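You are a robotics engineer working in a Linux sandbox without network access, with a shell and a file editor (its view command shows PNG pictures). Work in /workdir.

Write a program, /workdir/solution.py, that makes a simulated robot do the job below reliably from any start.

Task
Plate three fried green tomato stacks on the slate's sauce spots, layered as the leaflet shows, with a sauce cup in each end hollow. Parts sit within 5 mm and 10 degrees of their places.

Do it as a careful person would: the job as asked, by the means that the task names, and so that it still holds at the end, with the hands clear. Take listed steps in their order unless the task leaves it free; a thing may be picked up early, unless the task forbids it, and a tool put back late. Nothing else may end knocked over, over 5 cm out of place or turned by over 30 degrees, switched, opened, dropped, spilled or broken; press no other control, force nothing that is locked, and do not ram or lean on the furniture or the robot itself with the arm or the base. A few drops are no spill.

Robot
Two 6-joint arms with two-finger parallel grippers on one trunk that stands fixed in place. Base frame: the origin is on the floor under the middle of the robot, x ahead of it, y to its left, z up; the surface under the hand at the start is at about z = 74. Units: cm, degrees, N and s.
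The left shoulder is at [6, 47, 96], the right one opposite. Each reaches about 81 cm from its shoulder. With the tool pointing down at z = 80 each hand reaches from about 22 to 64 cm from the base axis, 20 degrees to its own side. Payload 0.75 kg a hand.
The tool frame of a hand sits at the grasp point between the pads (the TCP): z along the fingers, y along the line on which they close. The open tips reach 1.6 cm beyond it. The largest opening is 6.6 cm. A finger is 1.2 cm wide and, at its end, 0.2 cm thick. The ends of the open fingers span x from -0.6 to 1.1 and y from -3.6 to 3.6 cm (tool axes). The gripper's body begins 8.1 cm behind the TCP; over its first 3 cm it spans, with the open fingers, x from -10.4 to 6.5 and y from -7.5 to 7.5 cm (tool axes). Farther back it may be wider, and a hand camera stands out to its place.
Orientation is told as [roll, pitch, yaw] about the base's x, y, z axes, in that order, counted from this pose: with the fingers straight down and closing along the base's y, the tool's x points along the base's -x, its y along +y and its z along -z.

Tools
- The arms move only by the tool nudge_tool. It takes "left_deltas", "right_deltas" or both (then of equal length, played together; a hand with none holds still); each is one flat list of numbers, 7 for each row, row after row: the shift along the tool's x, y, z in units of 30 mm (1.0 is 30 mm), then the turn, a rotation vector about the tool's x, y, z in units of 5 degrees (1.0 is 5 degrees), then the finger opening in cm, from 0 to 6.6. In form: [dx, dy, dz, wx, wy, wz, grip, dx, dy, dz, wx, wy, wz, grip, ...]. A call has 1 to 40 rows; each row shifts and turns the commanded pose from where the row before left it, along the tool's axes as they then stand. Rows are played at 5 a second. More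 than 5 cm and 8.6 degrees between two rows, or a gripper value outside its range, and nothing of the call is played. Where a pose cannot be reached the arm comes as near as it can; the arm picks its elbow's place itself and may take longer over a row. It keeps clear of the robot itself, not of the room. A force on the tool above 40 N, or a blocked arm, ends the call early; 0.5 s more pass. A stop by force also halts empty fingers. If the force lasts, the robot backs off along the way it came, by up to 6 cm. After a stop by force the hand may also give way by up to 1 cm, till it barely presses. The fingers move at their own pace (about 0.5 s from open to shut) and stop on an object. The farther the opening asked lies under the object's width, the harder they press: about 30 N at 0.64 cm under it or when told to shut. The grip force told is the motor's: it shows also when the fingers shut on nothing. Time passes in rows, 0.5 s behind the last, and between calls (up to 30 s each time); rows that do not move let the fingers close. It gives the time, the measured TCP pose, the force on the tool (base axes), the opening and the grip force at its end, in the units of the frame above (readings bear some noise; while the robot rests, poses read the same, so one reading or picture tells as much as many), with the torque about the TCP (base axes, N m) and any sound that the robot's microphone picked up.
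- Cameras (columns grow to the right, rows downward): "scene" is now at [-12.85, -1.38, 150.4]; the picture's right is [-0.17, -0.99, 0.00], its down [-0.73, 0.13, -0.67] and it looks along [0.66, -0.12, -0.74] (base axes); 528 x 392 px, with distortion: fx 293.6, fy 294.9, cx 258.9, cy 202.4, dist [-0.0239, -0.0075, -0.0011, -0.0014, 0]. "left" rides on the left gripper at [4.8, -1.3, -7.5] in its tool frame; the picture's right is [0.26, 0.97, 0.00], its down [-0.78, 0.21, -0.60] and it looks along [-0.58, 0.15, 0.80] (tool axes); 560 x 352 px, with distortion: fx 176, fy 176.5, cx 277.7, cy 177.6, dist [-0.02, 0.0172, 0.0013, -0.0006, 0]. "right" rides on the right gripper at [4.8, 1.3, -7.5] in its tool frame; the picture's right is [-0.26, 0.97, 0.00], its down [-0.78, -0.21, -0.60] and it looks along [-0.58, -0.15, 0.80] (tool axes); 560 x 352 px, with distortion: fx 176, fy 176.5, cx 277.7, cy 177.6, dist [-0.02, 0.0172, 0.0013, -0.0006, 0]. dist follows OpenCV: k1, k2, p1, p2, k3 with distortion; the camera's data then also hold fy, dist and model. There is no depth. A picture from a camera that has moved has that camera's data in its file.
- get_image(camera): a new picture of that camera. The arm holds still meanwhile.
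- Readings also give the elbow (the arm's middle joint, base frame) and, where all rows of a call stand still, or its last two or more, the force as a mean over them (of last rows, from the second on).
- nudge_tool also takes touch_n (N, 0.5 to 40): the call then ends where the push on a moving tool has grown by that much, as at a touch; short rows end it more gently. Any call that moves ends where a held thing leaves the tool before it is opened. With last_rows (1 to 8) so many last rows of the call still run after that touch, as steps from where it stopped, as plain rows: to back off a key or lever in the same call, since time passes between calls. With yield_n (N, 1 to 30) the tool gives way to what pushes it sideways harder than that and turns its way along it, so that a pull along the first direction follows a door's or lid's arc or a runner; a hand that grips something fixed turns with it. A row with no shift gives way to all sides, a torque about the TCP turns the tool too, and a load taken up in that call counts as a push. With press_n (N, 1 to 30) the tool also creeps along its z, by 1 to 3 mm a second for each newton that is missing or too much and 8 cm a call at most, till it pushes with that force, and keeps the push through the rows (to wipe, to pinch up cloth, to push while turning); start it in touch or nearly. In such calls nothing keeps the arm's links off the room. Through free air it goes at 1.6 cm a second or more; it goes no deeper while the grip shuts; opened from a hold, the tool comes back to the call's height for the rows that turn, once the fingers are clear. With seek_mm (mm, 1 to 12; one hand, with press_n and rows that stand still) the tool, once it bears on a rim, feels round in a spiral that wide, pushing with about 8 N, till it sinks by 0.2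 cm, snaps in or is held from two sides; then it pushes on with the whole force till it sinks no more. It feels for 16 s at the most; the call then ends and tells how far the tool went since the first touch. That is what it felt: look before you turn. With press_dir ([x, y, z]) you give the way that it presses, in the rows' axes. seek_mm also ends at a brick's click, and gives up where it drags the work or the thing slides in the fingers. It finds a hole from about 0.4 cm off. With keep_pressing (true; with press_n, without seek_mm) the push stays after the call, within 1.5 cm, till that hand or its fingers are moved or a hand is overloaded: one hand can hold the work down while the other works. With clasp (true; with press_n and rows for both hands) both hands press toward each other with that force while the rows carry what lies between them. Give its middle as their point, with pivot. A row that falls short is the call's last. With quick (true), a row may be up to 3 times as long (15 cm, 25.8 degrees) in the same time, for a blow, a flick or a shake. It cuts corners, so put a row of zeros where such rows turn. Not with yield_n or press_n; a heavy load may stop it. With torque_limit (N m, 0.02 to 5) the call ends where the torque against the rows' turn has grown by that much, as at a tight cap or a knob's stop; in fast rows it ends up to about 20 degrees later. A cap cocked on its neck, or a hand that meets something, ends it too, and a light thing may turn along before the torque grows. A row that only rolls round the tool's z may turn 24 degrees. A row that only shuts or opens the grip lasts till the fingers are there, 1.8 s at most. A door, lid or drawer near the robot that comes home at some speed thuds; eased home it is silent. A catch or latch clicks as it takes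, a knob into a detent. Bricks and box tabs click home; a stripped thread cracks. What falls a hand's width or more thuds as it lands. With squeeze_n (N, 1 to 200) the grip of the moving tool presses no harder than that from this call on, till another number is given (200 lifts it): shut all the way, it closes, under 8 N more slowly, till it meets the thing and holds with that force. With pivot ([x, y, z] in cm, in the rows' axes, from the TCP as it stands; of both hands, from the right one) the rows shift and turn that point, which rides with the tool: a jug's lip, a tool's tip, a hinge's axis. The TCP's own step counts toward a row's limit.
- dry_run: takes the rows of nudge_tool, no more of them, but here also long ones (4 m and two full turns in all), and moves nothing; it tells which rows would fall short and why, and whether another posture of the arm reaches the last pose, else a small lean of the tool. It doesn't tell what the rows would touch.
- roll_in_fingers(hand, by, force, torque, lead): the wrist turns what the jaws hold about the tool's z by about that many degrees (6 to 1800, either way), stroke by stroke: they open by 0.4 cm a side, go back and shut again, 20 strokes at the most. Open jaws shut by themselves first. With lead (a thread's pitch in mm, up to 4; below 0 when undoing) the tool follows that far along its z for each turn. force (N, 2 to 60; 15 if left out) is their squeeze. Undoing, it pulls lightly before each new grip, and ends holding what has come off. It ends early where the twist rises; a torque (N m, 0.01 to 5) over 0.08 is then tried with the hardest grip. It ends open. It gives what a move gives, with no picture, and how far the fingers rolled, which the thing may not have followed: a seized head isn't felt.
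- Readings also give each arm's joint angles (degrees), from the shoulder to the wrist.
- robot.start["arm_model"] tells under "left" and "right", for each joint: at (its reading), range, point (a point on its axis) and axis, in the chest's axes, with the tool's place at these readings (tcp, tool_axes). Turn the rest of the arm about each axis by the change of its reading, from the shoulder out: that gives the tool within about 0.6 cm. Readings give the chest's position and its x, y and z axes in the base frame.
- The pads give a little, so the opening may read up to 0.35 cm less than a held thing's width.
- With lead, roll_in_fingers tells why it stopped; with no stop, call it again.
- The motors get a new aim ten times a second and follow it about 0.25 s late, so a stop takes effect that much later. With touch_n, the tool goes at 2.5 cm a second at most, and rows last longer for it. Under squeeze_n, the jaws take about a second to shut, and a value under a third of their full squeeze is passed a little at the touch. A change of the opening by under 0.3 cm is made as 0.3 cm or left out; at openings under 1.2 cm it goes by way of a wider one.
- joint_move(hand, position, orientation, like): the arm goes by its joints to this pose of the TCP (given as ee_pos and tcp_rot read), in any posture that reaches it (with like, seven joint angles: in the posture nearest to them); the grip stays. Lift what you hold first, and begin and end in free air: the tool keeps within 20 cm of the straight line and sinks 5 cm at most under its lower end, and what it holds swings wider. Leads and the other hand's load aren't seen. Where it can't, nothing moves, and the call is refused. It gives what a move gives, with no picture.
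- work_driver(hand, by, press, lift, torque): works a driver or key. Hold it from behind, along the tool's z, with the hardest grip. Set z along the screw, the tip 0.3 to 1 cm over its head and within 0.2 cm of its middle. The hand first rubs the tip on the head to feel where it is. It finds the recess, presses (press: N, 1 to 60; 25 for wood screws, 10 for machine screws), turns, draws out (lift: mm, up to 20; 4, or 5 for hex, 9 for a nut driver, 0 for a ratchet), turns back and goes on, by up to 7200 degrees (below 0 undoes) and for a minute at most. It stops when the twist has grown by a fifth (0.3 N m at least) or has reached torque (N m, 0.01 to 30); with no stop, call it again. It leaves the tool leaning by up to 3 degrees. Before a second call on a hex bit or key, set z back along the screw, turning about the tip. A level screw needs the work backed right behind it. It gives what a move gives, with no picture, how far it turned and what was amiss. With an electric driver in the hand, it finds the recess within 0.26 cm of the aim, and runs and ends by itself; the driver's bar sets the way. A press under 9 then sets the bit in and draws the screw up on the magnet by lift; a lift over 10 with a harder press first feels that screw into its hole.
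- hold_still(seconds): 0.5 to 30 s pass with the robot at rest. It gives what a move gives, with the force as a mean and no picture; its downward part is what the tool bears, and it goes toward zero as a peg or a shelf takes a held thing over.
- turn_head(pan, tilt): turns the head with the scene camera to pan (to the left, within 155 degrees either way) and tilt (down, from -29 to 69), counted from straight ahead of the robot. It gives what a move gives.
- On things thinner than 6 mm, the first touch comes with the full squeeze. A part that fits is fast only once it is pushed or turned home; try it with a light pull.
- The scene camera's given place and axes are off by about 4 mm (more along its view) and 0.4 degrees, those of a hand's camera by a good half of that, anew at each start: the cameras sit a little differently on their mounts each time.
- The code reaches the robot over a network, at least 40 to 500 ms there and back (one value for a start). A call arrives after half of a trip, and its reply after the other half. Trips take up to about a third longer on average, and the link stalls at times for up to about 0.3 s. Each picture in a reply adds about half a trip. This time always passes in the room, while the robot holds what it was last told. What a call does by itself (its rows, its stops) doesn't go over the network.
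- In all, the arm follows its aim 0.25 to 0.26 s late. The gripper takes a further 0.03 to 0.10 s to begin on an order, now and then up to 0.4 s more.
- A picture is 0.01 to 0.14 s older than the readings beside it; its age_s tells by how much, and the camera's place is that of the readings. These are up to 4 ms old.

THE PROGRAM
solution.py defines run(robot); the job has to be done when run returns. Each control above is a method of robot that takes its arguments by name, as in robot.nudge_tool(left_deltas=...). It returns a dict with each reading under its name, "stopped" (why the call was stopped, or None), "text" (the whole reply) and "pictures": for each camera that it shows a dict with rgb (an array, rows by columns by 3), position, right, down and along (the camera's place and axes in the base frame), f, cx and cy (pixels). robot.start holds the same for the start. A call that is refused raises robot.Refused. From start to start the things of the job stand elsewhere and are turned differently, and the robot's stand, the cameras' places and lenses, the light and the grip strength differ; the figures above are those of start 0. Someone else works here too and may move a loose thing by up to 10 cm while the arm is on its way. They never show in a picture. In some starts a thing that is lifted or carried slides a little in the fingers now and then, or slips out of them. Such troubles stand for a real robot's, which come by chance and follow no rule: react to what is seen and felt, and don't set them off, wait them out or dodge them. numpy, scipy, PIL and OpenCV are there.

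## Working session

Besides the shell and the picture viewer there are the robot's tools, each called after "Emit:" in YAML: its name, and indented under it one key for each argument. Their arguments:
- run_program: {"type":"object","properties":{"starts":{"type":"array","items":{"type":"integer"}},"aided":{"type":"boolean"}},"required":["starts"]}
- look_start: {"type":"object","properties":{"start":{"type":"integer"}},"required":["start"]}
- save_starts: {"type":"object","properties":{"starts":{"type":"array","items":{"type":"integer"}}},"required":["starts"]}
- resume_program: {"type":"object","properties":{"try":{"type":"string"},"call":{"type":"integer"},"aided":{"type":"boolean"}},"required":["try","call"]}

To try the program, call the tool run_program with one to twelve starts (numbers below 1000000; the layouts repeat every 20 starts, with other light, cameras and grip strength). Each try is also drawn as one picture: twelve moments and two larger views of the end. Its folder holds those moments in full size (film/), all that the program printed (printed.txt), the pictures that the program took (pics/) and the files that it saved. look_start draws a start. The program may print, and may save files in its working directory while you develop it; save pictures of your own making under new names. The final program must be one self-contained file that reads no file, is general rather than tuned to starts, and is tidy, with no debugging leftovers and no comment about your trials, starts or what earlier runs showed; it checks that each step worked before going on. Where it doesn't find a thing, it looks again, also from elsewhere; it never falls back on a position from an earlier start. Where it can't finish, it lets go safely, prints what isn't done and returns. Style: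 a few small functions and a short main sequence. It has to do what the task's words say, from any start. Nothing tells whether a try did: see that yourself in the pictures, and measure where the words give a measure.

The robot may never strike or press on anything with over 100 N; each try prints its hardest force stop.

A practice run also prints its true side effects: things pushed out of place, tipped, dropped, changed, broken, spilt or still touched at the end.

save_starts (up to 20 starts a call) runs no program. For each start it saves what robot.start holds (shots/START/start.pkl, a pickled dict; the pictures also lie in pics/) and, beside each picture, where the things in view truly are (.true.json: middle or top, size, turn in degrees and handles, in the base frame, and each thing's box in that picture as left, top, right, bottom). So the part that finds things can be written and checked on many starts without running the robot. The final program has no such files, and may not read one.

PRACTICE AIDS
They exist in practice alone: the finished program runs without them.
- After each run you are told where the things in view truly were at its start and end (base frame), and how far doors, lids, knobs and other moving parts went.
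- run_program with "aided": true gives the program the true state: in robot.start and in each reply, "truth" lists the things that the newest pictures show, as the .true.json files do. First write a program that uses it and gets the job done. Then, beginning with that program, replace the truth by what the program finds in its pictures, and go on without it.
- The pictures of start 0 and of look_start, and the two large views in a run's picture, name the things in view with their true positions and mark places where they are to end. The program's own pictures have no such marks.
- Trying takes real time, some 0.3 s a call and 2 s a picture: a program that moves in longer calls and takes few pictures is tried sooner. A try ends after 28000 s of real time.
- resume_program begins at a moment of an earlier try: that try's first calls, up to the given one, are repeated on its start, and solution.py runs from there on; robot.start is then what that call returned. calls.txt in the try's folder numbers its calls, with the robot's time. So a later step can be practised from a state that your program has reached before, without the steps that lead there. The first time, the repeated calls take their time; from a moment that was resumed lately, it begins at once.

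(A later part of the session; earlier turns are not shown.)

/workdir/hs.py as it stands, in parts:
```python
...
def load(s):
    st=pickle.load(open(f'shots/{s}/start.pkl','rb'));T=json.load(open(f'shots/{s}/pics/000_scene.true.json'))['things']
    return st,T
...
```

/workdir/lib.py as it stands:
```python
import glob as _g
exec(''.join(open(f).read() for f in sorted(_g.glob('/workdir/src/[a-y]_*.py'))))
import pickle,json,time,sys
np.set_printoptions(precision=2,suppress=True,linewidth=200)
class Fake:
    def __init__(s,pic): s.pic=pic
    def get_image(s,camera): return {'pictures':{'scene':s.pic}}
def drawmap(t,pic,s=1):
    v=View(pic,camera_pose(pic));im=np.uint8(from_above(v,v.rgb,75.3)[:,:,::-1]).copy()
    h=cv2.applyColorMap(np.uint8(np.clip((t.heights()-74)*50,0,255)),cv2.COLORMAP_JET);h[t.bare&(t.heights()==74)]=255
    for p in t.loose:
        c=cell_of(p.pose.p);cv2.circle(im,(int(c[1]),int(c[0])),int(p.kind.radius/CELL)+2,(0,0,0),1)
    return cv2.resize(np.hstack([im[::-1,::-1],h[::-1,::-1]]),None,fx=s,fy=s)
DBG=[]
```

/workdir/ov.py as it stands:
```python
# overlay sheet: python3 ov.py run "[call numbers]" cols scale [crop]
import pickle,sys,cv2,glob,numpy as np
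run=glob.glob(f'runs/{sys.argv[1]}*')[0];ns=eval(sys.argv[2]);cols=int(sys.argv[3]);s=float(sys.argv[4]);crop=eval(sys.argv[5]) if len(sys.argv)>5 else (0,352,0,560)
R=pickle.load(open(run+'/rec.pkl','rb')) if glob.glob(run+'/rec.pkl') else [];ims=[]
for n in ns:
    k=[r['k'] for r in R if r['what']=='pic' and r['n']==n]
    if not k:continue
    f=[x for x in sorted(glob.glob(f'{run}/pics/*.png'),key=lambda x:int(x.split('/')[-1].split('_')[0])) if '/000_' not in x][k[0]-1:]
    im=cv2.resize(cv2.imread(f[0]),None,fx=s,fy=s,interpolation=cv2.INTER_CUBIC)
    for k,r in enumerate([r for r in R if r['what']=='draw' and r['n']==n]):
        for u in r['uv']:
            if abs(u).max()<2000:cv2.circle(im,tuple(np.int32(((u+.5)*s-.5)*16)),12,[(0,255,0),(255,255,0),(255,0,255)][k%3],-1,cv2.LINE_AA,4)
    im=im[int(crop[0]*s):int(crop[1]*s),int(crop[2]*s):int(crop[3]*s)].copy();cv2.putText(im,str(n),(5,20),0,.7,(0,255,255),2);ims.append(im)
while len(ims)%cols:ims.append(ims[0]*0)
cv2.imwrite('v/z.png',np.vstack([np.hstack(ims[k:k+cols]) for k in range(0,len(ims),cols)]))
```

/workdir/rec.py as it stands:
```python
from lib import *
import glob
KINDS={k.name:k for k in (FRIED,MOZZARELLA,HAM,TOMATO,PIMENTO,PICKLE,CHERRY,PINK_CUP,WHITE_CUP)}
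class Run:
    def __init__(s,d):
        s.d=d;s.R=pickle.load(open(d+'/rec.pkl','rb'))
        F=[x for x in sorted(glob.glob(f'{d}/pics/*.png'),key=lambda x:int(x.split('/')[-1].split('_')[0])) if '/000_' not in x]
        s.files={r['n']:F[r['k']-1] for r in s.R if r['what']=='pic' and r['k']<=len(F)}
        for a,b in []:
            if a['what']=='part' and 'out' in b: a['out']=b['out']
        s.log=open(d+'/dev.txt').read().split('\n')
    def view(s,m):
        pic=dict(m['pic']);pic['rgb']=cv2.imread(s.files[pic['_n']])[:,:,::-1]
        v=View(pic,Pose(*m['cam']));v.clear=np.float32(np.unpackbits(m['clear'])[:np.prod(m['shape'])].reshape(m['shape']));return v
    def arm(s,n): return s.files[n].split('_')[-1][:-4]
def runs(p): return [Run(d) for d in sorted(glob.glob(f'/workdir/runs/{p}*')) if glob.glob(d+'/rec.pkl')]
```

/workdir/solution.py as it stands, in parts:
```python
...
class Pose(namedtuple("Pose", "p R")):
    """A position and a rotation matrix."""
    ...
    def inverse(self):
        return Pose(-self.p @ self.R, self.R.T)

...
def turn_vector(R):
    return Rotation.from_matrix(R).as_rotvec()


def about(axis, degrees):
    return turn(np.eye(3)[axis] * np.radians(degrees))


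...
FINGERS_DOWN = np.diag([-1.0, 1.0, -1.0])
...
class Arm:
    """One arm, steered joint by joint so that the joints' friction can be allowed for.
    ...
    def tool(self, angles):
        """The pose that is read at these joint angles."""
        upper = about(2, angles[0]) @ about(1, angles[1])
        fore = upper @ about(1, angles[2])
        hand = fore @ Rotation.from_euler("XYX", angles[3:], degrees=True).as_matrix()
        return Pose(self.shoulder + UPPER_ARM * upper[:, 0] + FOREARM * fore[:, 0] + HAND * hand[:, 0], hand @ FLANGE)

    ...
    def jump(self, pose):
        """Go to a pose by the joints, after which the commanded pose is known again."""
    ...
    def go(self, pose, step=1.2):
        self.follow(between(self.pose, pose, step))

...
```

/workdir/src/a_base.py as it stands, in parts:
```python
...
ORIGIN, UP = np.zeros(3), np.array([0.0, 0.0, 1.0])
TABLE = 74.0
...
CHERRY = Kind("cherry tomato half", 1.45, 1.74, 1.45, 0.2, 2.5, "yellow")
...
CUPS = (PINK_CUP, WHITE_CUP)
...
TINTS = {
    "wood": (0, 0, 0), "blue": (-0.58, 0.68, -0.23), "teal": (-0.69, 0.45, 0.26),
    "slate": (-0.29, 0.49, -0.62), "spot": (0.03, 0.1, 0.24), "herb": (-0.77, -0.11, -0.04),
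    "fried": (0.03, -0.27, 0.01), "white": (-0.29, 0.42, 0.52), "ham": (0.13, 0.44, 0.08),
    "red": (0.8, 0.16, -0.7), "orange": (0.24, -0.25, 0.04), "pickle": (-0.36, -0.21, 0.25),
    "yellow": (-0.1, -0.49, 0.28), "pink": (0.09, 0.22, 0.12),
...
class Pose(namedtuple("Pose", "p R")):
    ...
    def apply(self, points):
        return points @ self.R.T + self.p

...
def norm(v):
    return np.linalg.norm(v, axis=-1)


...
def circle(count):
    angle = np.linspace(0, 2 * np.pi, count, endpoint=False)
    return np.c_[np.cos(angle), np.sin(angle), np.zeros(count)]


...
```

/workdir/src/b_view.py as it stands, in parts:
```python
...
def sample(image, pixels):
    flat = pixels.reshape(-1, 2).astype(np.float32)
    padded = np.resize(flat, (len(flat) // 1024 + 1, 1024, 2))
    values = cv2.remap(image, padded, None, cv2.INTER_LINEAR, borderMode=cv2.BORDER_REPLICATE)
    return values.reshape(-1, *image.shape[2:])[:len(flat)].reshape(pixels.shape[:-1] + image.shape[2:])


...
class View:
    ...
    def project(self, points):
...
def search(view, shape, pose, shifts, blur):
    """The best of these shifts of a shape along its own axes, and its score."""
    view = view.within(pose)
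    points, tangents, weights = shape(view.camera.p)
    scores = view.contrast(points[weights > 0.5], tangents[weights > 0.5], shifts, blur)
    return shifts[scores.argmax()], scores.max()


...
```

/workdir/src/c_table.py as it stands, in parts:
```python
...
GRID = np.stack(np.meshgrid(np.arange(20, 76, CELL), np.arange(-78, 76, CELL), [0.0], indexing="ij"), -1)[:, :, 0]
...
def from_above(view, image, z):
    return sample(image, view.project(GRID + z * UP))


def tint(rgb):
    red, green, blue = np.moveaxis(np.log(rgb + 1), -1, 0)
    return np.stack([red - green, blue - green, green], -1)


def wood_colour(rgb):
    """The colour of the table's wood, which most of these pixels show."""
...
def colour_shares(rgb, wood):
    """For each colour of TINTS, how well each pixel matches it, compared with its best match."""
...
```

Emit:
run_program:
  starts: [9,0,2]
  aided: true

```text
start 9: the program ran to its end; ended at 880 s after 504 calls; force stops 0; side effects: none; picture: runs/012_start9/film.png
truly, at the start (base frame, cm): slate platter middle [45.0, 5.2, 74.8], turned -85.0 degrees; fried green tomato middle [50.0, 44.0, 75.1], turned -90.0 degrees; mozzarella round middle [49.1, -22.8, 74.9], turned -43.0 degrees; red tomato slice middle [40.2, -29.1, 74.9], turned 4.0 degrees; fried green tomato middle [50.0, 35.0, 75.1], turned 51.0 degrees; pickle chip middle [39.2, -47.2, 74.5], turned 141.0 degrees; fried green tomato middle [43.4, 44.0, 75.1], turned 145.0 degrees; ham round middle [40.1, -22.9, 74.9], turned -168.0 degrees; pimento cheese round middle [49.2, -29.0, 74.9], turned -121.0 degrees; fried green tomato middle [43.4, 35.0, 75.1], turned -74.0 degrees; yellow cherry tomato half middle [33.3, -45.7, 74.9], turned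 61.0 degrees; fried green tomato middle [36.8, 44.0, 75.1], turned 20.0 degrees; mozzarella round middle [31.2, -35.4, 74.9], turned 67.0 degrees; red tomato slice middle [31.1, -23.0, 74.9], turned 114.0 degrees; fried green tomato middle [36.8, 35.0, 75.1], turned 161.0 degrees; pickle chip middle [31.2, -29.2, 74.9], turned -152.0 degrees
truly, at the end (base frame, cm): slate platter middle [45.0, 5.2, 74.8], turned -85.0 degrees; fried green tomato middle [45.1, 5.1, 79.9], turned -154.0 degrees; red tomato slice middle [44.2, 14.7, 78.6], turned 60.0 degrees; fried green tomato middle [45.7, -4.2, 79.9], turned -32.0 degrees; pickle chip middle [44.0, 14.7, 81.1], turned -124.0 degrees; fried green tomato middle [44.9, 5.3, 76.3], turned 60.0 degrees; ham round middle [44.9, 5.2, 77.5], turned 161.0 degrees; pimento cheese round middle [44.9, 5.2, 78.6], turned -41.0 degrees; fried green tomato middle [45.7, -4.1, 76.3], turned -170.0 degrees; yellow cherry tomato half middle [44.8, 5.1, 81.4], turned -161.0 degrees; fried green tomato middle [44.1, 14.8, 76.3], turned 10.0 degrees; mozzarella round middle [44.2, 14.7, 77.5], turned 88.0 degrees; red tomato slice middle [45.7, -4.3, 78.6], turned 84.0 degrees; fried green tomato middle [44.3, 14.7, 79.9], turned 149.0 degrees; pickle chip middle [45.6, -4.3, 81.1], turned -72.0 degrees; pink sauce cup middle [43.5, 22.9, 76.8], turned -130.0 degrees
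Setback: the red tomato is not where it was expected
Done.

start 0: the program ran to its end; ended at 343 s after 214 calls; force stops 0; side effects: stacks mozzarella21 is still touched; picture: runs/012_start0/film.png
truly, at the start (base frame, cm): slate platter middle [36.6, -5.1, 74.8], turned 81.0 degrees; fried green tomato middle [49.7, 34.0, 75.1], turned -92.0 degrees; mozzarella round middle [49.0, -33.3, 74.9], turned -43.0 degrees; red tomato slice middle [40.0, -39.5, 74.9], turned 4.0 degrees; fried green tomato middle [49.4, 25.0, 75.1], turned 49.0 degrees; pickle chip middle [49.1, -58.5, 74.5], turned 12.0 degrees; fried green tomato middle [43.1, 34.2, 75.1], turned 143.0 degrees; ham round middle [40.0, -33.3, 74.9], turned -168.0 degrees; pimento cheese round middle [49.0, -39.5, 74.9], turned -121.0 degrees; fried green tomato middle [42.8, 25.3, 75.1], turned -76.0 degrees; yellow cherry tomato half middle [39.7, -56.3, 74.9], turned -63.0 degrees; fried green tomato middle [36.5, 34.5, 75.1], turned 18.0 degrees; mozzarella round middle [31.0, -45.7, 74.9], turned 67.0 degrees; red tomato slice middle [31.0, -33.3, 74.9], turned 114.0 degrees; fried green tomato middle [36.2, 25.5, 75.1], turned 159.0 degrees; pickle chip middle [31.0, -39.5, 74.9], turned -152.0 degrees
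truly, at the end (base frame, cm): slate platter middle [36.6, -5.1, 74.8], turned 81.0 degrees; fried green tomato middle [49.7, 34.0, 75.1], turned -92.0 degrees; mozzarella round middle [38.0, 4.2, 77.5], turned -34.0 degrees; red tomato slice middle [40.0, -39.5, 74.9], turned 4.0 degrees; fried green tomato middle [36.6, -5.2, 76.3], turned 14.0 degrees; pickle chip middle [49.1, -58.5, 74.5], turned 12.0 degrees; fried green tomato middle [34.9, -14.6, 76.3], turned -146.0 degrees; ham round middle [36.6, -5.1, 77.5], turned 157.0 degrees; pimento cheese round middle [49.0, -39.5, 74.9], turned -121.0 degrees; fried green tomato middle [42.8, 25.3, 75.1], turned -76.0 degrees; yellow cherry tomato half middle [39.7, -56.3, 74.9], turned -63.0 degrees; fried green tomato middle [38.0, 4.2, 76.3], turned -3.0 degrees; mozzarella round middle [14.3, -35.4, 83.8], turned 78.0 degrees; red tomato slice middle [31.0, -33.3, 74.9], turned 114.0 degrees; fried green tomato middle [36.2, 25.5, 75.1], turned 159.0 degrees; pickle chip middle [31.0, -39.5, 74.9], turned -152.0 degrees
Setback: the slate is not where it was
Setback: the mozzarella is not where it was expected
Setback: the mozzarella is not where it was expected
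Setback: the mozzarella is not where it was expected
Setback: the mozzarella is not where it was expected
Setback: the mozzarella is not where it was expected
Setback: the mozzarella is not where it was expected
Setback: the mozzarella is not where it was expected
Not done: mozzarella at place 1; red tomato at place 1; pimento cheese at place 2; red tomato at place 3; fried tomato at place 1; fried tomato at place 2; fried tomato at place 3; pickle at place 1; cherry tomato half at place 2; pickle at place 3; pink sauce cup at place 0; white sauce cup at place 4;

start 2: the program ran to its end; ended at 699 s after 426 calls; force stops 0; side effects: none; picture: runs/012_start2/film.png
truly, at the start (base frame, cm): slate platter middle [37.8, 15.0, 74.8], turned 81.0 degrees; fried green tomato middle [50.0, 54.0, 75.1], turned -90.0 degrees; mozzarella round middle [49.0, -13.3, 74.9], turned -43.0 degrees; red tomato slice middle [40.0, -19.5, 74.9], turned 4.0 degrees; fried green tomato middle [50.0, 45.0, 75.1], turned 51.0 degrees; pickle chip middle [51.9, -32.2, 74.5], turned 129.0 degrees; fried green tomato middle [43.4, 54.0, 75.1], turned 145.0 degrees; ham round middle [40.0, -13.3, 74.9], turned -168.0 degrees; pimento cheese round middle [49.0, -19.5, 74.9], turned -121.0 degrees; fried green tomato middle [43.4, 45.0, 75.1], turned -74.0 degrees; yellow cherry tomato half middle [42.1, -34.4, 74.9], turned -153.0 degrees; fried green tomato middle [36.8, 54.0, 75.1], turned 20.0 degrees; mozzarella round middle [31.0, -25.7, 74.9], turned 67.0 degrees; red tomato slice middle [31.0, -13.3, 74.9], turned 114.0 degrees; fried green tomato middle [36.8, 45.0, 75.1], turned 161.0 degrees; pickle chip middle [31.0, -19.5, 74.9], turned -152.0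 degrees
truly, at the end (base frame, cm): slate platter middle [37.8, 15.0, 74.8], turned 81.0 degrees; fried green tomato middle [37.7, 15.1, 79.9], turned -123.0 degrees; red tomato slice middle [39.3, 24.2, 78.6], turned 134.0 degrees; fried green tomato middle [39.4, 24.3, 79.9], turned 40.0 degrees; pickle chip middle [51.9, -32.2, 74.5], turned 129.0 degrees; fried green tomato middle [36.1, 5.7, 76.3], turned 49.0 degrees; ham round middle [37.7, 15.0, 77.5], turned -163.0 degrees; fried green tomato middle [39.3, 24.4, 76.3], turned -170.0 degrees; yellow cherry tomato half middle [42.1, -34.4, 74.9], turned -153.0 degrees; fried green tomato middle [37.8, 15.0, 76.3], turned -80.0 degrees; red tomato slice middle [36.1, 5.5, 78.6], turned 116.0 degrees; fried green tomato middle [36.3, 5.7, 79.9], turned 151.0 degrees; pickle chip middle [31.0, -19.5, 74.9], turned -152.0 degrees; pink sauce cup middle [30.0, 45.0, 76.1], turned -90.0 degrees; white sauce cup middle [30.0, 54.0, 76.1], turned -90.0 degrees; blue enamel tray middle [40.0, 49.5, 74.6], turned -90.0 degrees
Setback: the fried tomato is not where it was expected
Setback: the fried tomato is not where it was expected
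Setback: the fried tomato is not where it was expected
Setback: the fried tomato is not where it was expected
Setback: the fried tomato is not where it was expected
Setback: the fried tomato is not where it was expected
Setback: the fried tomato is not where it was expected
Setback: the fried tomato is not where it was expected
Not done: fried tomato at place 3; pickle at place 1; cherry tomato half at place 2; pickle at place 3; pink sauce cup at place 0; white sauce cup at place 4;
```

```bash
cd /workdir && grep -h CHECK runs/012_start9/dev.txt | cut -d' ' -f4- | tr -s ' '; grep -B3 -A1 SETBACK runs/012_start9/dev.txt | cut -c1-170| tr -s ' '; echo; grep -m2 -B7 -A4 SETBACK runs/012_start0/dev.txt | cut -c1-170| tr -s ' '; echo; grep -m2 -B4 -A1 SETBACK runs/012_start2/dev.txt | cut -c1-170| tr -s ' '
```

```text
fried 3 l lean 27 w 5.3 held [-0.3 0.6 1.8] end [-1.5 0.6 -0.2] err 1.6 true 2.1
fried 2 l lean 9 w 5.37 held [ 0.4 -0.3 0.1] end [-0.7 -0.6 -0. ] err 1.0 true 1.4
fried 1 l lean 1 w 5.35 held [-1.7 0.1 1.1] end [-1.7 0.3 0.2] err 1.8 true 1.5
mozzar 1 l lean 2 w 4.73 held [1.2 0.1 2.4] end [ 0.3 -0.2 -0.3] err 0.3 true 0.5
ham 2 r lean 25 w 5.06 held [-0.4 -0.2 0.7] end [-1.4 0.1 -0.2] err 1.4 true 1.0
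mozzar 3 r lean 14 w 4.84 held [-1. 0.7 -0.3] end [-2.4 1.1 -0.7] err 2.6 true 3.3
red to 1 l lean 5 w 4.58 held [0.1 0.1 2.3] end [-1. -0.4 0.1] err 1.1 true 0.5
piment 2 r lean 26 w 4.82 held [-1.6 -0.3 2.1] end [-1.6 -0.2 0.2] err 1.6 true 1.0
red to 3 r lean 12 w 4.93 held [-0.2 0.2 1.1] end [-1.1 0.4 -0.4] err 1.2 true 1.3
fried 3 l lean 27 w 5.37 held [ 0.1 -0.2 0.8] end [-0.6 -0.3 -0.2] err 0.7 true 1.4
fried 2 l lean 10 w 5.43 held [ 1.6 -0.1 -0.6] end [ 0.7 -0.3 0.2] err 0.8 true 1.4
fried 1 l lean 2 w 5.32 held [0.8 0.5 1.5] end [ 0.5 0.3 -0.1] err 0.6 true 1.3
pickle 1 l lean 1 w 2.9 held [-0.5 -0.2 2. ] end [-2.1 -1. 0.6] err 2.3 true 1.8
cherry 2 r lean 27 w 2.66 held [-0. 0.2 -0.2] end [-0.2 0.4 -0.2] err 0.5 true 2.2
pickle 3 r lean 10 w 2.75 held [-0.5 -0.2 0.7] end [-3.6 0.7 0.6] err 3.7 true 3.6
pickle 3 r lean 9 w 2.93 held [-0.6 -0. -0.7] end [-2.4 0.6 0.5] err 2.4 true 2.3
white 4 r lean 6 w 5.26 held [-1.1 -1. 1.8] end [ 1.5 -0.7 -1.3] err 1.7 true 
pink s 0 l lean 4 w 5.3 held [-2.1 -0.4 1.9] end [ 1.2 -0.5 -1.1] err 1.4 true 
[226 404] LOOK 9 of 9 slate [45.21 5.33 74. ]
[226 404] MOVE red tomato right [ 31.3 -23.1 74.37] -> 3 [46. -4.13 78.02] lean 8 yaws 50 50 cost 4.5
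[228 409] part red to [ 31.55 -23. 74.32] d_mm [ 2.5 1. -0.5] tilt [-0.2 -0. ] sup 0.85 true [31.1, -23.0] z74.4 tilt0
[230 412] SETBACK the red tomato is not where it was expected
[230 412] part FAIL red tomato [ 31.55 -23. 74.32] sup 0.08 true [38.7, -24.6] z74.4 tilt0

[128 202] part mozzar [ 29.09 -40.81 83.43] d_mm [-0.1 0. 0.1] tilt [-5.6 4.6] sup 0.94 true [28.1, -39.9] z83.2 tilt6
[128 202] load [ 0.37 -0.04 2.26] axis [-13.4 0.5] w 4.73
[128 202] slate d_mm [-0.7 0.4 -0.3 -0. 0.2 0.1] errors [ 1. -0.9 0.9 -2.2 1.4 2.7 1.4 -0.6 0. ] sup 0.65
[129 204] TEXT nudge_tool time_s: 204.3 | left_ee_pos: [27.67, 55.26, 98.91] | left_tcp_rot: [-0.4, 1.2, -1.3] | left_contact_force: [-0.7, -0.6, 0.5] | left_wrist_torque
[130 206] TEXT nudge_tool time_s: 205.5 | left_ee_pos: [27.67, 55.26, 98.91] | left_tcp_rot: [-0.4, 1.2, -1.3] | left_contact_force: [-1.3, -0.9, -0.2] | left_wrist_torqu
[131 206] part mozzar [ 15.34 -36.34 84.13] d_mm [-0. -0. -0.1] tilt [-11.4 -1.2] sup 0.96 true [14.1, -35.4] z83.8 tilt10
[131 206] load [ 0.37 -0.05 2.26] axis [-13.4 0.5] w 4.73
[131 206] SETBACK the slate is not where it was
[131 206] slate d_mm [0. 0. 0. 0. 0. 0.] errors [ 1. -0.9 0.9 -2.2 1.4 2.7 1.4 -0.6 0. ] sup 0.0
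[132 207] grip 6.3 -> 6.22 moved [2.3 2. 1.1]
[133 208] TEXT nudge_tool time_s: 208.2 | left_ee_pos: [27.67, 55.26, 98.9] | left_tcp_rot: [-0.4, 1.2, -1.3] | left_contact_force: [-1.3, -0.6, 0.6] | left_wrist_torque:
[134 209] TEXT nudge_tool time_s: 209.4 | left_ee_pos: [27.67, 55.26, 98.9] | left_tcp_rot: [-0.4, 1.2, -1.3] | left_contact_force: [-1.0, 1.3, 0.3] | left_wrist_torque: 
--
[175 274] grip 6.5 -> 6.52 moved [ 0. 0.1 -0.1]
[177 276] slate d_mm [-0.1 0.1 0.3 -0. -0. -0. ] errors [-0.1 -0.3 0.7 -1.2 1. 0.4 1.5 -0.2 -0.1] sup 1.0
[177 276] part ham [37.81 -5.71 76.85] d_mm [ 0.3 -0. -0.7] tilt [0. 0.] sup 0.96 true [36.6, -5.1] z77.0 tilt0
[177 276] CHECK ham 2 r lean 3 w 4.93 held [0.2 0.3 0.7] end [ 0.4 -0. -0.7] err 0.4 true 0.0
[180 282] LOOK 12 of 12 slate [37.78 -5.75 74. ]
[180 282] MOVE mozzarella right [ 19.56 -41.3 74. ] -> 1 [ 36.31 -15.13 76.92] lean 0 yaws 75 45 cost 20.8
[181 285] TEXT nudge_tool time_s: 285.4 | left_ee_pos: [27.7, 55.27, 98.83] | left_tcp_rot: [-0.5, 1.3, -1.3] | left_contact_force: [0.1, 0.2, 0.0] | left_wrist_torque: [
[182 285] SETBACK the mozzarella is not where it was expected
[182 285] part FAIL mozzarella [ 19.56 -41.3 74. ] sup 0.25 true [14.3, -35.4] z83.3 tilt0
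[185 290] LOOK 12 of 12 slate [37.78 -5.75 74. ]
[185 290] MOVE mozzarella right [ 19.56 -41.3 74. ] -> 1 [ 36.31 -15.13 76.92] lean 0 yaws 75 45 cost 20.8
[186 294] TEXT nudge_tool time_s: 294.2 | left_ee_pos: [27.7, 55.27, 98.82] | left_tcp_rot: [-0.5, 1.3, -1.3] | left_contact_force: [0.2, 0.6, -0.5] | left_wrist_torque: 

[376 600] load [0.38 0.01 1.92] axis [-8.9 -0.1] w 5.22
[378 602] part fried [39.65 24.35 81.24] d_mm [-0.2 0.1 0. ] tilt [ 0.6 -0.4] sup 0.8 true [39.4, 24.4] z81.3 tilt1
[378 602] load [0.4 0.01 1.91] axis [-9.5 -0.1] w 5.22
[378 602] slate d_mm [ 0. -0.3 -0.2 -0.1 -0. -0. ] errors [-0.8 -0.3 1.3 0.4 -3.7 -4. -0. 0.2 0.3] sup 0.99
[380 604] SETBACK the fried tomato is not where it was expected
[380 604] part FAIL fried tomato [39.63 24.28 79.66] sup 0.52 true [39.4, 24.4] z79.7 tilt2
[381 606] grip 6.6 -> 6.59 moved [-0. -0. 0.2]
[385 612] LOOK 6 of 6 slate [37.98 14.91 74. ]
[385 612] MOVE fried tomato left [61.37 36.38 74. ] -> 3 [39.59 24.27 79.12] lean 0 yaws 25 -55 cost 0.5
[387 617] SETBACK the fried tomato is not where it was expected
[387 617] part FAIL fried tomato [61.37 36.38 74. ] sup 0.06 true [39.4, 24.3] z79.2 tilt0
```

View /workdir/runs/012_start9/film.png

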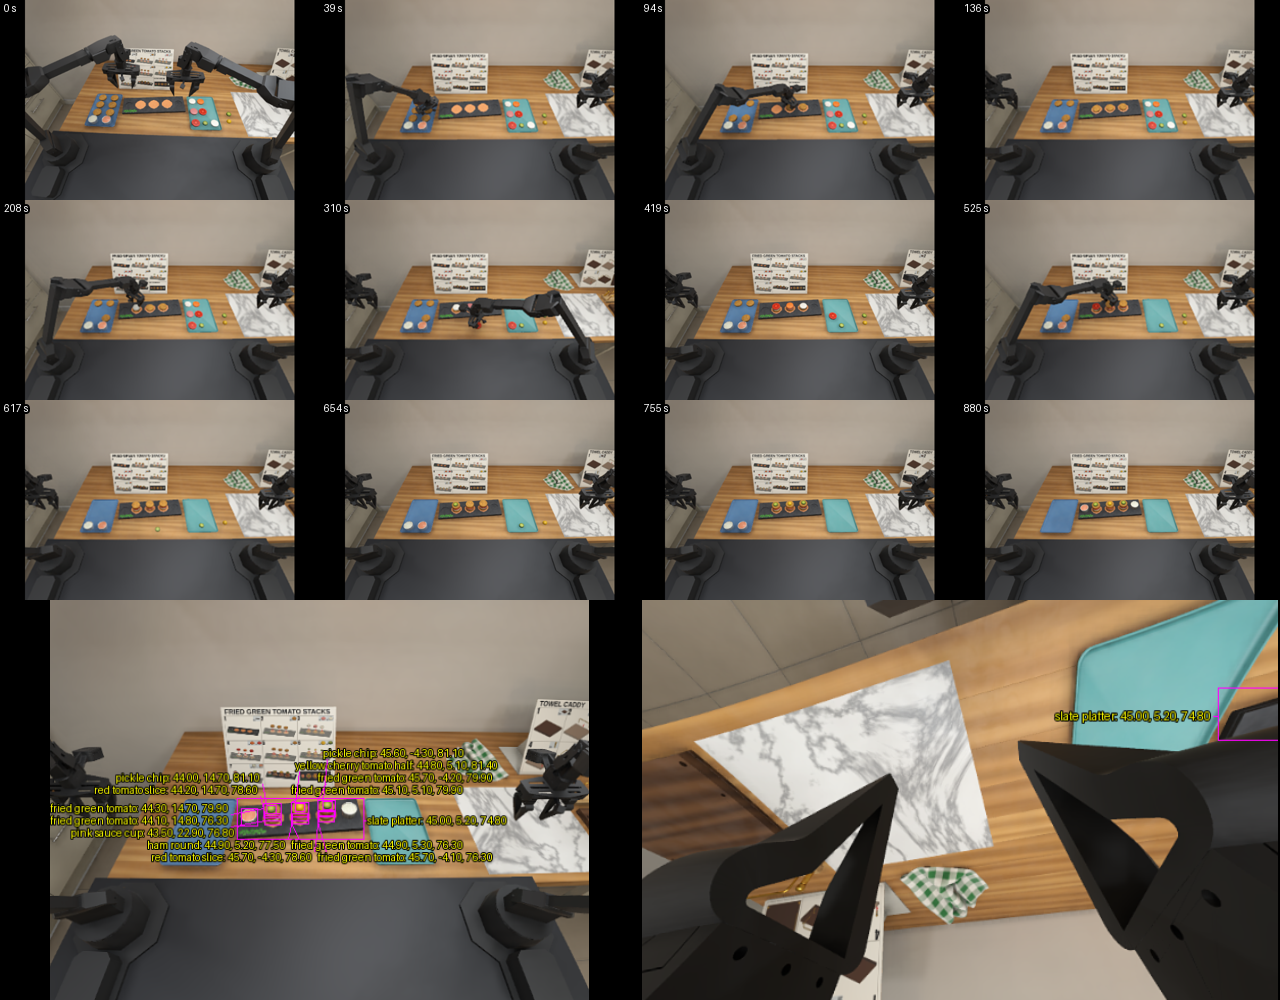

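```bash
cd /workdir && grep -n -A16 'MOVE mozzarella' runs/012_start0/dev.txt | head -24 | cut -c1-150 | tr -s ' '; grep -n "^12[3-9]" runs/012_start0/calls.txt | cut -c1-300; python3 - <<'E'
from rec import *
run=runs('012_start0')[0]
for r in run.R:
    if r['what']=='drive' and 120<r['n']<128: print(r['n'],'q0',r['q0'],'c0',r['c0'],'\n',r['targets'][::3].round(0),'\nq',r['q'],'c',r['c'])
E
```

```text
94:[102 167] MOVE mozzarella right [ 32.5 -46.9 74.37] -> 3 [39.26 3.64 76.92] lean 14 yaws -85 55 cost 2.5
95-[104 172] part mozzar [ 34.34 -45.42 74.26] d_mm [18.4 14.8 -1.1] tilt [ 0.2 -0. ] sup 1.0 true [33.9, -44.8] z74.4 tilt0
96-[106 174] part mozzar [ 34.42 -45.51 74.21] d_mm [ 0.8 -0.8 -0.5] tilt [0.3 0.2] sup 0.97 true [33.9, -44.8] z74.4 tilt0
97-[107 176] trim [0.4 2.7 3.6] -> [0.2 0.2 1.1] calls 1
98-[109 180] grip 0 -> 4.73 moved [-0.1 -0.1 0.1]
99-[111 181] part mozzar [ 34.67 -45.62 76.52] d_mm [-0.3 -1.3 -1. ] tilt [-0.5 -0.2] sup 0.96 true [34.2, -44.8] z76.8 tilt0
100-[111 181] load [ 0.39 -0.04 2.21] axis [-13.9 0. ] w 4.73
101-[112 183] TEXT nudge_tool time_s: 183.4 | left_ee_pos: [27.65, 55.28, 98.94] | left_tcp_rot: [-0.3, 1.1, -1.3] | left_contact_force: [-0.7, -0.7, 
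102-[113 183] part mozzar [ 25.15 -33. 77.32] d_mm [ 0.1 -0.1 -0.2] tilt [-0.5 -0.2] sup 0.98 true [24.3, -32.7] z77.5 tilt1
103-[113 183] load [ 0.38 -0.04 2.23] axis [-13.6 0.1] w 4.73
104-[113 183] slate d_mm [ 2.6 -2.5 3. 0.5 -1. -0. ] errors [-0.5 -0.2 -0.6 -1.8 1.5 0.7 0.8 -0.6 0. ] sup 0.65
105-[114 184] TEXT nudge_tool time_s: 184.3 | left_ee_pos: [27.65, 55.28, 98.94] | left_tcp_rot: [-0.3, 1.1, -1.3] | left_contact_force: [-1.7, 0.4, -
106-[116 188] part mozzar [ 36.84 -34.33 77.95] d_mm [ 0.2 -0.1 -0.2] tilt [-0.7 0.8] sup 0.96 true [35.6, -33.4] z77.8 tilt1
107-[116 188] load [ 0.36 -0.04 2.26] axis [-13.3 0.3] w 4.73
108-[116 188] slate d_mm [-6.6 3.9 -2.6 -0.3 0.7 0.4] errors [ 0.3 -0.5 0.7 -1.8 1.4 1.2 1.1 -0.2 0. ] sup 0.69
109-[117 189] TEXT nudge_tool time_s: 189.2 | left_ee_pos: [27.66, 55.27, 98.93] | left_tcp_rot: [-0.3, 1.1, -1.3] | left_contact_force: [-1.5, -1.2, 
110-[119 190] part mozzar [ 23.79 -37.66 79.39] d_mm [ 0. -0.1 -0.1] tilt [-1.8 2.3] sup 0.95 true [23.1, -37.0] z79.4 tilt2
--
135:[136 212] MOVE mozzarella right [ 50.8 -34.3 74.37] -> 3 [39.26 3.64 76.92] lean 14 yaws 50 55 cost 2.8
136-[138 217] part mozzar [ 49.49 -33.69 74.52] d_mm [-13.1 6.1 1.5] tilt [-0.1 -0.1] sup 0.98 true [49.0, -33.3] z74.4 tilt0
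137-[140 219] part mozzar [ 49.52 -33.62 74.55] d_mm [0.3 0.7 0.3] tilt [-0. -0.] sup 1.0 true [49.0, -33.3] z74.4 tilt0
138-[142 223] trim [-4.1 1.4 -4.1] -> [-0.3 1.2 1.2] calls 2
139-[144 226] trim [-1.4 1.9 -1. ] -> [ 0.6 1.4 -0.4] calls 1
140-[145 228] grip 0 -> 4.82 moved [-0.3 1.2 0.4]
123:123 195.7 s nudge_tool
124:124 198.3 s nudge_tool
125:125 198.4 s get_image
126:126 199.6 s nudge_tool
127:127 202.4 s nudge_tool
128:128 202.4 s get_image
129:129 204.3 s nudge_tool
121 q0 [ 47.53 -83.93 142.48 -27.57  34.   114.63] c0 [ 57.59 -27.92  46.13   1.51  54.81   1.8 ] 
 [[ 49. -82. 141. -28.  34. 113.]
 [ 52. -78. 136. -28.  33. 108.]
 [ 54. -74. 130. -27.  33. 101.]
 [ 55. -70. 125. -26.  33.  94.]
 [ 56. -66. 119. -24.  33.  85.]
 [ 57. -62. 112. -22.  33.  75.]
 [ 57. -58. 106. -19.  33.  65.]
 [ 57. -54.  98. -15.  35.  54.]
 [ 58. -49.  91. -11.  37.  43.]
 [ 58. -45.  82.  -8.  39.  31.]
 [ 58. -39.  72.  -4.  43.  20.]
 [ 58. -33.  60.  -1.  48.  10.]
 [ 58. -26.  46.   2.  55.   0.]] 
q [ 28.92 -79.43 134.71 -27.87  27.19  76.91] c [ 57.81 -27.08  45.36   2.27  55.08   0.24]
124 q0 [ 28.89 -79.43 134.69 -27.93  27.19  76.91] c0 [ 57.81 -27.08  45.36   2.27  55.08   0.24] 
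 [[ 31. -78. 134. -28.  27.  76.]
 [ 36. -75. 130. -26.  28.  74.]
 [ 40. -72. 125. -25.  28.  70.]
 [ 44. -68. 120. -22.  29.  65.]
 [ 46. -64. 115. -20.  30.  59.]
 [ 49. -61. 109. -17.  31.  52.]
 [ 51. -57. 103. -14.  32.  45.]
 [ 52. -53.  96. -11.  34.  37.]
 [ 54. -48.  88.  -8.  37.  30.]
 [ 55. -44.  80.  -5.  40.  22.]
 [ 56. -39.  70.  -3.  44.  15.]
 [ 57. -33.  59.  -0.  49.   7.]
 [ 57. -26.  46.   2.  55.   1.]] 
q [ 31.2  -85.73 137.46 -28.07  31.83  81.5 ] c [ 57.68 -27.06  45.21   2.25  55.25   0.35]
127 q0 [ 31.32 -85.75 137.45 -28.17  31.88  81.7 ] c0 [ 57.68 -27.06  45.21   2.25  55.25   0.35] 
 [[ 33. -84. 136. -28.  32.  81.]
 [ 38. -80. 132. -27.  31.  79.]
 [ 42. -76. 128. -26.  31.  76.]
 [ 45. -72. 123. -25.  31.  71.]
 [ 48. -68. 118. -22.  31.  65.]
 [ 50. -64. 112. -20.  32.  58.]
 [ 52. -60. 105. -17.  33.  51.]
 [ 53. -55.  99. -14.  34.  43.]
 [ 54. -51.  91. -10.  36.  35.]
 [ 55. -46.  83.  -7.  39.  26.]
 [ 56. -41.  74.  -4.  42.  18.]
 [ 57. -35.  64.  -1.  47.  10.]
 [ 57. -28.  51.   1.  53.   3.]] 
q [ 34.4  -91.68 139.56 -29.47  37.03  87.49] c [ 57.63 -27.07  45.26   2.22  55.23   0.45]
```

```bash
cd /workdir && grep TEXT runs/012_start0/dev.txt | head -1; grep -n "^11[1-6]" runs/012_start0/calls.txt; python3 - <<'E'
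from rec import *
run=runs('012_start0')[0]
for r in run.R:
    if r['what']=='drive' and 111<r['n']<113: print(r['n'],'q0',r['q0'],'c0',r['c0'],'\n',r['targets'][:12].round(0),'\nq',r['q'],'c',r['c'])
st=pickle.load(open('shots/0/start.pkl','rb'));print([j['range'] for j in st['arm_model']['right']['joints']] if 'joints' in st['arm_model']['right'] else st['arm_model']['right'])
E
```

```text
[112 183] TEXT nudge_tool time_s: 183.4 | left_ee_pos: [27.65, 55.28, 98.94] | left_tcp_rot: [-0.3, 1.1, -1.3] | left_contact_force: [-0.7, -0.7, -0.2] | left_wrist_torque: [-0.01, -0.01, 0.03] | left_width: 6.61 | left_finger_force: 0.1 | left_joint angles: [-20.9, -21.7, 0.0, 125.5, -0.2, 77.3, -22.2] | left_elbow: [0.82, 45.0, 126.09] | right_ee_pos: [23.88, -32.16, 79.51] | right_tcp_rot: [2.0, -12.8, -49.8] | right_contact_force: [0.7, -0.
111:111 181.3 s get_image
112:112 183.4 s nudge_tool
113:113 183.4 s get_image
114:114 184.3 s nudge_tool
115:115 187.6 s nudge_tool
116:116 187.7 s get_image
112 q0 [ 14.1  -65.91 124.97 -23.71  33.48 119.7 ] c0 [ 14.18 -66.75 124.78 -23.51  33.7  119.58] 
 [[ 19. -69. 128. -24.  33. 119.]
 [ 25. -71. 131. -24.  33. 120.]
 [ 30. -72. 133. -25.  32. 121.]
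 [ 37. -73. 135. -25.  32. 122.]
 [ 43. -74. 135. -25.  31. 122.]
 [ 49. -74. 135. -25.  31. 122.]
 [ 54. -73. 135. -25.  32. 122.]
 [ 59. -73. 133. -25.  32. 121.]
 [ 63. -72. 132. -25.  32. 119.]
 [ 66. -71. 129. -25.  33. 116.]
 [ 68. -69. 127. -24.  33. 112.]
 [ 70. -68. 124. -24.  34. 108.]] 
q [ 50.79 -73.6  135.15 -25.49  31.37 122.57] c [ 58.8  -30.67  47.99   0.29  55.16   3.7 ]
{'at': [50.09, 6.56, 0.0, 83.69, 0.11, 90.34, 49.97], 'range': [[-175.0, 175.0], [-104.0, 70.0], [0.0, 0.0], [2.0, 178.0], [-175.0, 175.0], [-105.0, 126.0], [-175.0, 175.0]], 'point': [[6.0, -47.0, -4.81], [6.0, -47.0, 0.0], [6.0, -47.0, 0.0], [11.99, -39.83, 29.12], [24.83, -24.49, 29.04], [31.24, -16.82, 28.99], [31.16, -16.89, 18.52]], 'axis': [[0.0, 0.0, 1.0], [-0.7671, 0.6416, 0.0], [0.0, 0.0, 0.0], [-0.7671, 0.6416, 0.0], [0.6416, 0.767, -0.0044], [-0.767, 0.6416, 0.0018], [-0.008, -0.0067, -0.9999]], 'slides': [False, False, False, False, False, False, False], 'tcp': [31.09, -16.96, 9.02], 'tool_axes': [[-1.0, -0.0012, 0.0072], [-0.0013, 1.0, -0.0067], [-0.0072, -0.0067, -1.0]]}
```

```bash
cd /workdir && cat src/[a-d]_*.py > solution.py && cat >> solution.py <<'E'
import re
def run(robot):
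    f=open('dev.txt','w');A=Arm(robot,'right');B=Arm(robot,'left')
    B.jump(Pose(np.array([28,55.,99]),FINGERS_DOWN))
    att=lambda yaw,lean:about(2,yaw)@about(1,-lean)@FINGERS_DOWN
    first=True
    for y in (-55,-45,-32,-20,-5):
      for yaw,lean in ((-85,25),(-50,14),(0,0),(0,25),(50,14),(85,25)):
        out=[]
        for z in (76,80):
          at=Pose(np.array([40.,-35,90]),FINGERS_DOWN)
          if first:A.jump(at)
          at=A.tool(A.command);rows=[];xs=np.arange(36,15,-1.)
          for x in xs:
              p=Pose(np.array([x,y,z],float),att(yaw,lean));st=at.inverse()@p;at=p
              rows+=[*st.p/3,*np.degrees(turn_vector(st.R))/5,6.6]
          r=robot.dry_run(right_deltas=[float(v) for v in rows]);first=False
          print(y,yaw,lean,z,r['text'][:900].replace('\n',' | '),file=f)
    print(list(r),file=f)
    A.go(Pose(np.array([32.,-32,82]),att(-50,14)))
    at=A.tool(A.command);st=at.R.T@np.array([-1.5,0,0])
    r=robot.nudge_tool(right_deltas=[*map(float,st/3),0,0,0,6.6]*12);print({k:v for k,v in r.items() if 'left' not in k and k!='text'},r['text'][-700:],file=f)
    f.close()
E
```

```text
(no output)
```

Emit:
run_program:
  starts: [0]
  aided: true

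```text
start 0: the program ran to its end; ended at 13 s after 64 calls; force stops 0; side effects: none; picture: runs/013_start0/film.png
truly, at the start (base frame, cm): slate platter middle [36.6, -5.1, 74.8], turned 81.0 degrees; fried green tomato middle [49.7, 34.0, 75.1], turned -92.0 degrees; mozzarella round middle [49.0, -33.3, 74.9], turned -43.0 degrees; red tomato slice middle [40.0, -39.5, 74.9], turned 4.0 degrees; fried green tomato middle [49.4, 25.0, 75.1], turned 49.0 degrees; pickle chip middle [49.1, -58.5, 74.5], turned 12.0 degrees; fried green tomato middle [43.1, 34.2, 75.1], turned 143.0 degrees; ham round middle [40.0, -33.3, 74.9], turned -168.0 degrees; pimento cheese round middle [49.0, -39.5, 74.9], turned -121.0 degrees; fried green tomato middle [42.8, 25.3, 75.1], turned -76.0 degrees; yellow cherry tomato half middle [39.7, -56.3, 74.9], turned -63.0 degrees; fried green tomato middle [36.5, 34.5, 75.1], turned 18.0 degrees; mozzarella round middle [31.0, -45.7, 74.9], turned 67.0 degrees; red tomato slice middle [31.0, -33.3, 74.9], turned 114.0 degrees; fried green tomato middle [36.2, 25.5, 75.1], turned 159.0 degrees; pickle chip middle [31.0, -39.5, 74.9], turned -152.0 degrees
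truly, at the end (base frame, cm): slate platter middle [36.6, -5.1, 74.8], turned 81.0 degrees; fried green tomato middle [49.7, 34.0, 75.1], turned -92.0 degrees; mozzarella round middle [49.0, -33.3, 74.9], turned -43.0 degrees; red tomato slice middle [40.0, -39.5, 74.9], turned 4.0 degrees; fried green tomato middle [49.4, 25.0, 75.1], turned 49.0 degrees; pickle chip middle [49.1, -58.5, 74.5], turned 12.0 degrees; fried green tomato middle [43.1, 34.2, 75.1], turned 143.0 degrees; ham round middle [40.0, -33.3, 74.9], turned -168.0 degrees; pimento cheese round middle [49.0, -39.5, 74.9], turned -121.0 degrees; fried green tomato middle [42.8, 25.3, 75.1], turned -76.0 degrees; yellow cherry tomato half middle [39.7, -56.3, 74.9], turned -63.0 degrees; fried green tomato middle [36.5, 34.5, 75.1], turned 18.0 degrees; mozzarella round middle [31.0, -45.7, 74.9], turned 67.0 degrees; red tomato slice middle [31.0, -33.3, 74.9], turned 114.0 degrees; fried green tomato middle [36.2, 25.5, 75.1], turned 159.0 degrees; pickle chip middle [31.0, -39.5, 74.9], turned -152.0 degrees
```

```bash
cd /workdir && sed -n '3p;27p' runs/013*/dev.txt | cut -c1-900; tail -n +61 runs/013*/dev.txt | sed 's/.truth.*//' | cut -c1-1200
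```

```text
-55 -50 14 76 right hand would fall short: row 12, 13, 14, 15, 16, 17, 18, 19, 20, 21 (row 12: the arm would meet the robot's body; short by 0.7 cm and 0.0 degrees; no clear posture reaches the last pose from here)
-32 -50 14 76 right hand would fall short: row 12, 13, 14, 15, 16, 17, 18, 19, 20, 21 (row 12: the arm would meet the robot's body; short by 0.7 cm and 0.0 degrees; no clear posture reaches the last pose from here)
['stopped', 'text', 'right hand would fall short', 
{'stopped': None, 'time_s': 12.6, 'right_ee_pos': [22.52, -31.97, 82.1], 'right_tcp_rot': [0.1, -14.3, -49.9], 'right_contact_force': [3.2, 3.5, -3.7], 'right_wrist_torque': [0.07, -0.01, 0.05], 'right_width': 6.61, 'right_finger_force': 0.1, 'right_joint angles': [54.7, -0.3, 0.0, 145.2, -21.6, 40.7, 121.7], 'right_elbow': [9.41, -42.29, 125.98], 'right hand out of reach, approached as far as the arm can': "row 7 (row 7: the arm would meet the robot's body; short by 0.7 cm and 0.0 degrees)", "right joints allow a turn about the tool's z of": [0.0, -80.0], 'chest position': [0.01, -0.01, 96.0], 'chest axes': [[1.0, 0.0, 0.0], [0.0, 1.0, 0.0], [0.0, 0.0, 1.0]], 'head pan, tilt': [-9.9, 48.0], 
left_elbow: [0.59, 44.98, 126.01]
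right_ee_pos: [22.52, -31.97, 82.1]
right_tcp_rot: [0.1, -14.3, -49.9]
right_contact_force: [3.2, 3.5, -3.7]
right_wrist_torque: [0.07, -0.01, 0.05]
right_width: 6.61
right_finger_force: 0.1
right_joint angles: [54.7, -0.3, 0.0, 145.2, -21.6, 40.7, 121.7]
right_elbow: [9.41, -42.29, 125.98]
right hand out of reach, approached as far as the arm can: row 7 (row 7: the arm would meet the robot's body; short by 0.7 cm and 0.0 degrees)
right joints allow a turn about the tool's z of: [0.0, -80.0]
chest position: [0.01, -0.01, 96.0]
chest axes: [[1.0, 0.0, 0.0], [0.0, 1.0, 0.0], [0.0, 0.0, 1.0]]
head pan, tilt: [-9.9, 48.0]
```

```bash
cd /workdir && head -60 runs/013*/dev.txt | python3 -c "
import sys,re
import numpy as np
from scipy.spatial.transform import Rotation as R
o=[]
for l in sys.stdin:
    w=l.split();m=re.search(r'\(row (\d+): ([^;]*); short by ([\d.]+)',l)
    x=36-(int(m.group(1))-1)+float(m.group(3)) if m else None
    o.append(f'{w[0]},{w[1]},{w[2]},{w[3]}:{x}'+('' if not m or 'body' in m.group(2) else ' '+m.group(2)))
for k in range(0,60,12):print(*o[k:k+12])
"
```

```text
-55,-85,25,76:25.8 -55,-85,25,80:24.9 -55,-50,14,76:25.7 -55,-50,14,80:24.4 -55,0,0,76:23.7 -55,0,0,80:21.7 -55,0,25,76:39.4 the arm can't take that pose from this posture -55,0,25,80:25.4 -55,50,14,76:25.8 -55,50,14,80:24.4 -55,85,25,76:25.8 -55,85,25,80:24.2
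-45,-85,25,76:25.8 -45,-85,25,80:24.5 -45,-50,14,76:25.7 -45,-50,14,80:24.8 -45,0,0,76:23.8 -45,0,0,80:23.0 -45,0,25,76:38.8 the arm can't take that pose from this posture -45,0,25,80:36.6 the arm can't take that pose from this posture -45,50,14,76:25.8 -45,50,14,80:24.6 -45,85,25,76:25.8 -45,85,25,80:25.1
-32,-85,25,76:25.8 -32,-85,25,80:24.1 -32,-50,14,76:25.7 -32,-50,14,80:24.4 -32,0,0,76:23.7 -32,0,0,80:19.7 -32,0,25,76:27.2 -32,0,25,80:22.5 -32,50,14,76:25.8 -32,50,14,80:24.4 -32,85,25,76:25.8 -32,85,25,80:24.2
-20,-85,25,76:25.8 -20,-85,25,80:24.1 -20,-50,14,76:25.7 -20,-50,14,80:24.4 -20,0,0,76:23.7 -20,0,0,80:19.6 -20,0,25,76:27.2 -20,0,25,80:22.5 -20,50,14,76:25.8 -20,50,14,80:24.4 -20,85,25,76:25.8 -20,85,25,80:24.2
-5,-85,25,76:25.8 -5,-85,25,80:24.1 -5,-50,14,76:25.7 -5,-50,14,80:24.4 -5,0,0,76:23.7 -5,0,0,80:19.7 -5,0,25,76:27.3 -5,0,25,80:22.5 -5,50,14,76:25.7 -5,50,14,80:24.4 -5,85,25,76:25.8 -5,85,25,80:24.2
```

```bash
cd /workdir && python3 ov.py 012_start2 "[378,380]" 2 3 "(90,260,190,380)"; cp v/z.png v/z1.png; grep -E "part (pickle|cherry|white|pink)" runs/012_start9/dev.txt | awk '{print $1,$4}' | tr -d '[' | tr '\n' ' '; cat > c1.py <<'E'
from rec import *
from collections import defaultdict
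D=defaultdict(list)
for run in runs(sys.argv[1]):
    wood={}
    for r in run.R:
        if r['what']=='slate':
            a=run.arm(r['view']['pic']['_n'])
            if a not in wood:
                v=run.view(r['view']);top=from_above(v,v.rgb,TABLE);ok=(from_above(v,v.clear,TABLE)>.9)&(norm((GRID-v.camera.p)[...,:2])<25)&(GRID[...,0]>27)
                wood[a]=wood_colour(top[ok]);print(run.d[-8:],a,wood[a],end='; ')
        if r['what']=='part' and 'out' in r:
            v=run.view(r['view']);k=KINDS[r['kind']];a=run.arm(r['view']['pic']['_n'])
            X=Pose(*r['out']).apply(np.vstack([circle(16)*k.radius*f for f in (.3,.55,.75)])+UP*k.height*(.8 if k is CHERRY or k in CUPS else 1));c=sample(v.rgb,v.project(X))
            sh=colour_shares(c,wood[a]);D[k.name,bool(r['a'])].append(np.r_[np.median(tint(c),0)-tint(wood[a]),sh[k.colour].mean()])
print()
for k in sorted(D):d=np.array(D[k]);print(k,len(d),'tint',TINTS[KINDS[k[0]].colour],'mean',d.mean(0),'sd',d.std(0)[:3],'min share',d[:,3].min().round(2))
E
python3 c1.py 012
```

```text
331 pickle 333 pickle 337 pickle 339 pickle 341 pickle 343 pickle 350 pickle 352 pickle 356 pickle 358 pickle 360 pickle 363 pickle 366 pickle 371 cherry 373 cherry 377 cherry 379 cherry 381 cherry 383 cherry 386 cherry 391 pickle 393 pickle 400 pickle 402 pickle 404 pickle 407 pickle 410 pickle 412 pickle 414 pickle 418 pickle 420 pickle 422 pickle 424 pickle 427 pickle 432 white 434 white 438 white 440 white 442 white 444 white 451 white 453 white 459 white 461 white 463 white 468 white 472 white 475 white 480 pink 482 pink 486 pink 488 pink 490 pink 493 pink 495 pink 499 pink 502 pink 2_start0 left [240.88 167.7  101.13]; 2_start0 right [203.98 146.77  87.6 ]; 2_start2 left [219.79 157.37  90.08]; 2_start2 right [221.97 149.33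  83.89]; 2_start9 left [164.15 125.69  77.95]; 2_start9 right [192.16 135.35  79.43]; 
('cherry tomato half', False) 3 tint (-0.1, -0.49, 0.28) mean [-0.02 -0.72 -0.07  0.54] sd [0.01 0.05 0.09] min share 0.49
('cherry tomato half', True) 4 tint (-0.1, -0.49, 0.28) mean [ 0.   -0.64 -0.36  0.47] sd [0.01 0.01 0.08] min share 0.42
('fried tomato', False) 49 tint (0.03, -0.27, 0.01) mean [ 0.05 -0.28 -0.2   0.99] sd [0.02 0.02 0.12] min share 0.94
('fried tomato', True) 71 tint (0.03, -0.27, 0.01) mean [ 0.06 -0.27 -0.36  0.99] sd [0.02 0.02 0.09] min share 0.88
('ham', False) 11 tint (0.13, 0.44, 0.08) mean [ 0.16  0.45 -0.13  1.  ] sd [0.04 0.01 0.11] min share 0.99
('ham', True) 16 tint (0.13, 0.44, 0.08) mean [ 0.2   0.44 -0.41  0.88] sd [0.03 0.01 0.1 ] min share 0.53
('mozzarella', False) 21 tint (-0.29, 0.42, 0.52) mean [-0.27  0.42  0.34  1.  ] sd [0.02 0.01 0.08] min share 1.0
('mozzarella', True) 35 tint (-0.29, 0.42, 0.52) mean [-0.26  0.41  0.18  0.97] sd [0.01 0.01 0.09] min share 0.79
('pickle', False) 11 tint (-0.36, -0.21, 0.25) mean [-0.34 -0.18  0.06  0.89] sd [0.01 0.18 0.12] min share 0.63
('pickle', True) 16 tint (-0.36, -0.21, 0.25) mean [-0.33 -0.37 -0.32  0.7 ] sd [0.02 0.21 0.11] min share 0.57
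('pimento cheese', False) 8 tint (0.24, -0.25, 0.04) mean [ 0.3  -0.27 -0.25  0.38] sd [0.09 0.11 0.15] min share 0.02
('pimento cheese', True) 12 tint (0.24, -0.25, 0.04) mean [ 0.34 -0.23 -0.44  0.3 ] sd [0.07 0.1  0.15] min share 0.01
('pink sauce cup', False) 3 tint (0.09, 0.22, 0.12) mean [ 0.14  0.23 -0.08  0.99] sd [0.01 0.01 0.07] min share 0.98
('pink sauce cup', True) 6 tint (0.09, 0.22, 0.12) mean [ 0.16  0.23 -0.26  0.95] sd [0.01 0.01 0.03] min share 0.92
('red tomato', False) 17 tint (0.8, 0.16, -0.7) mean [ 0.75  0.25 -0.75  0.87] sd [0.23 0.13 0.28] min share 0.69
('red tomato', True) 24 tint (0.8, 0.16, -0.7) mean [ 0.88  0.12 -1.11  0.87] sd [0.25 0.2  0.29] min share 0.69
('white sauce cup', False) 5 tint (-0.29, 0.42, 0.52) mean [-0.27  0.39  0.31  1.  ] sd [0.   0.01 0.12] min share 0.98
('white sauce cup', True) 9 tint (-0.29, 0.42, 0.52) mean [-0.27  0.38  0.16  0.97] sd [0.01 0.01 0.07] min share 0.86
```

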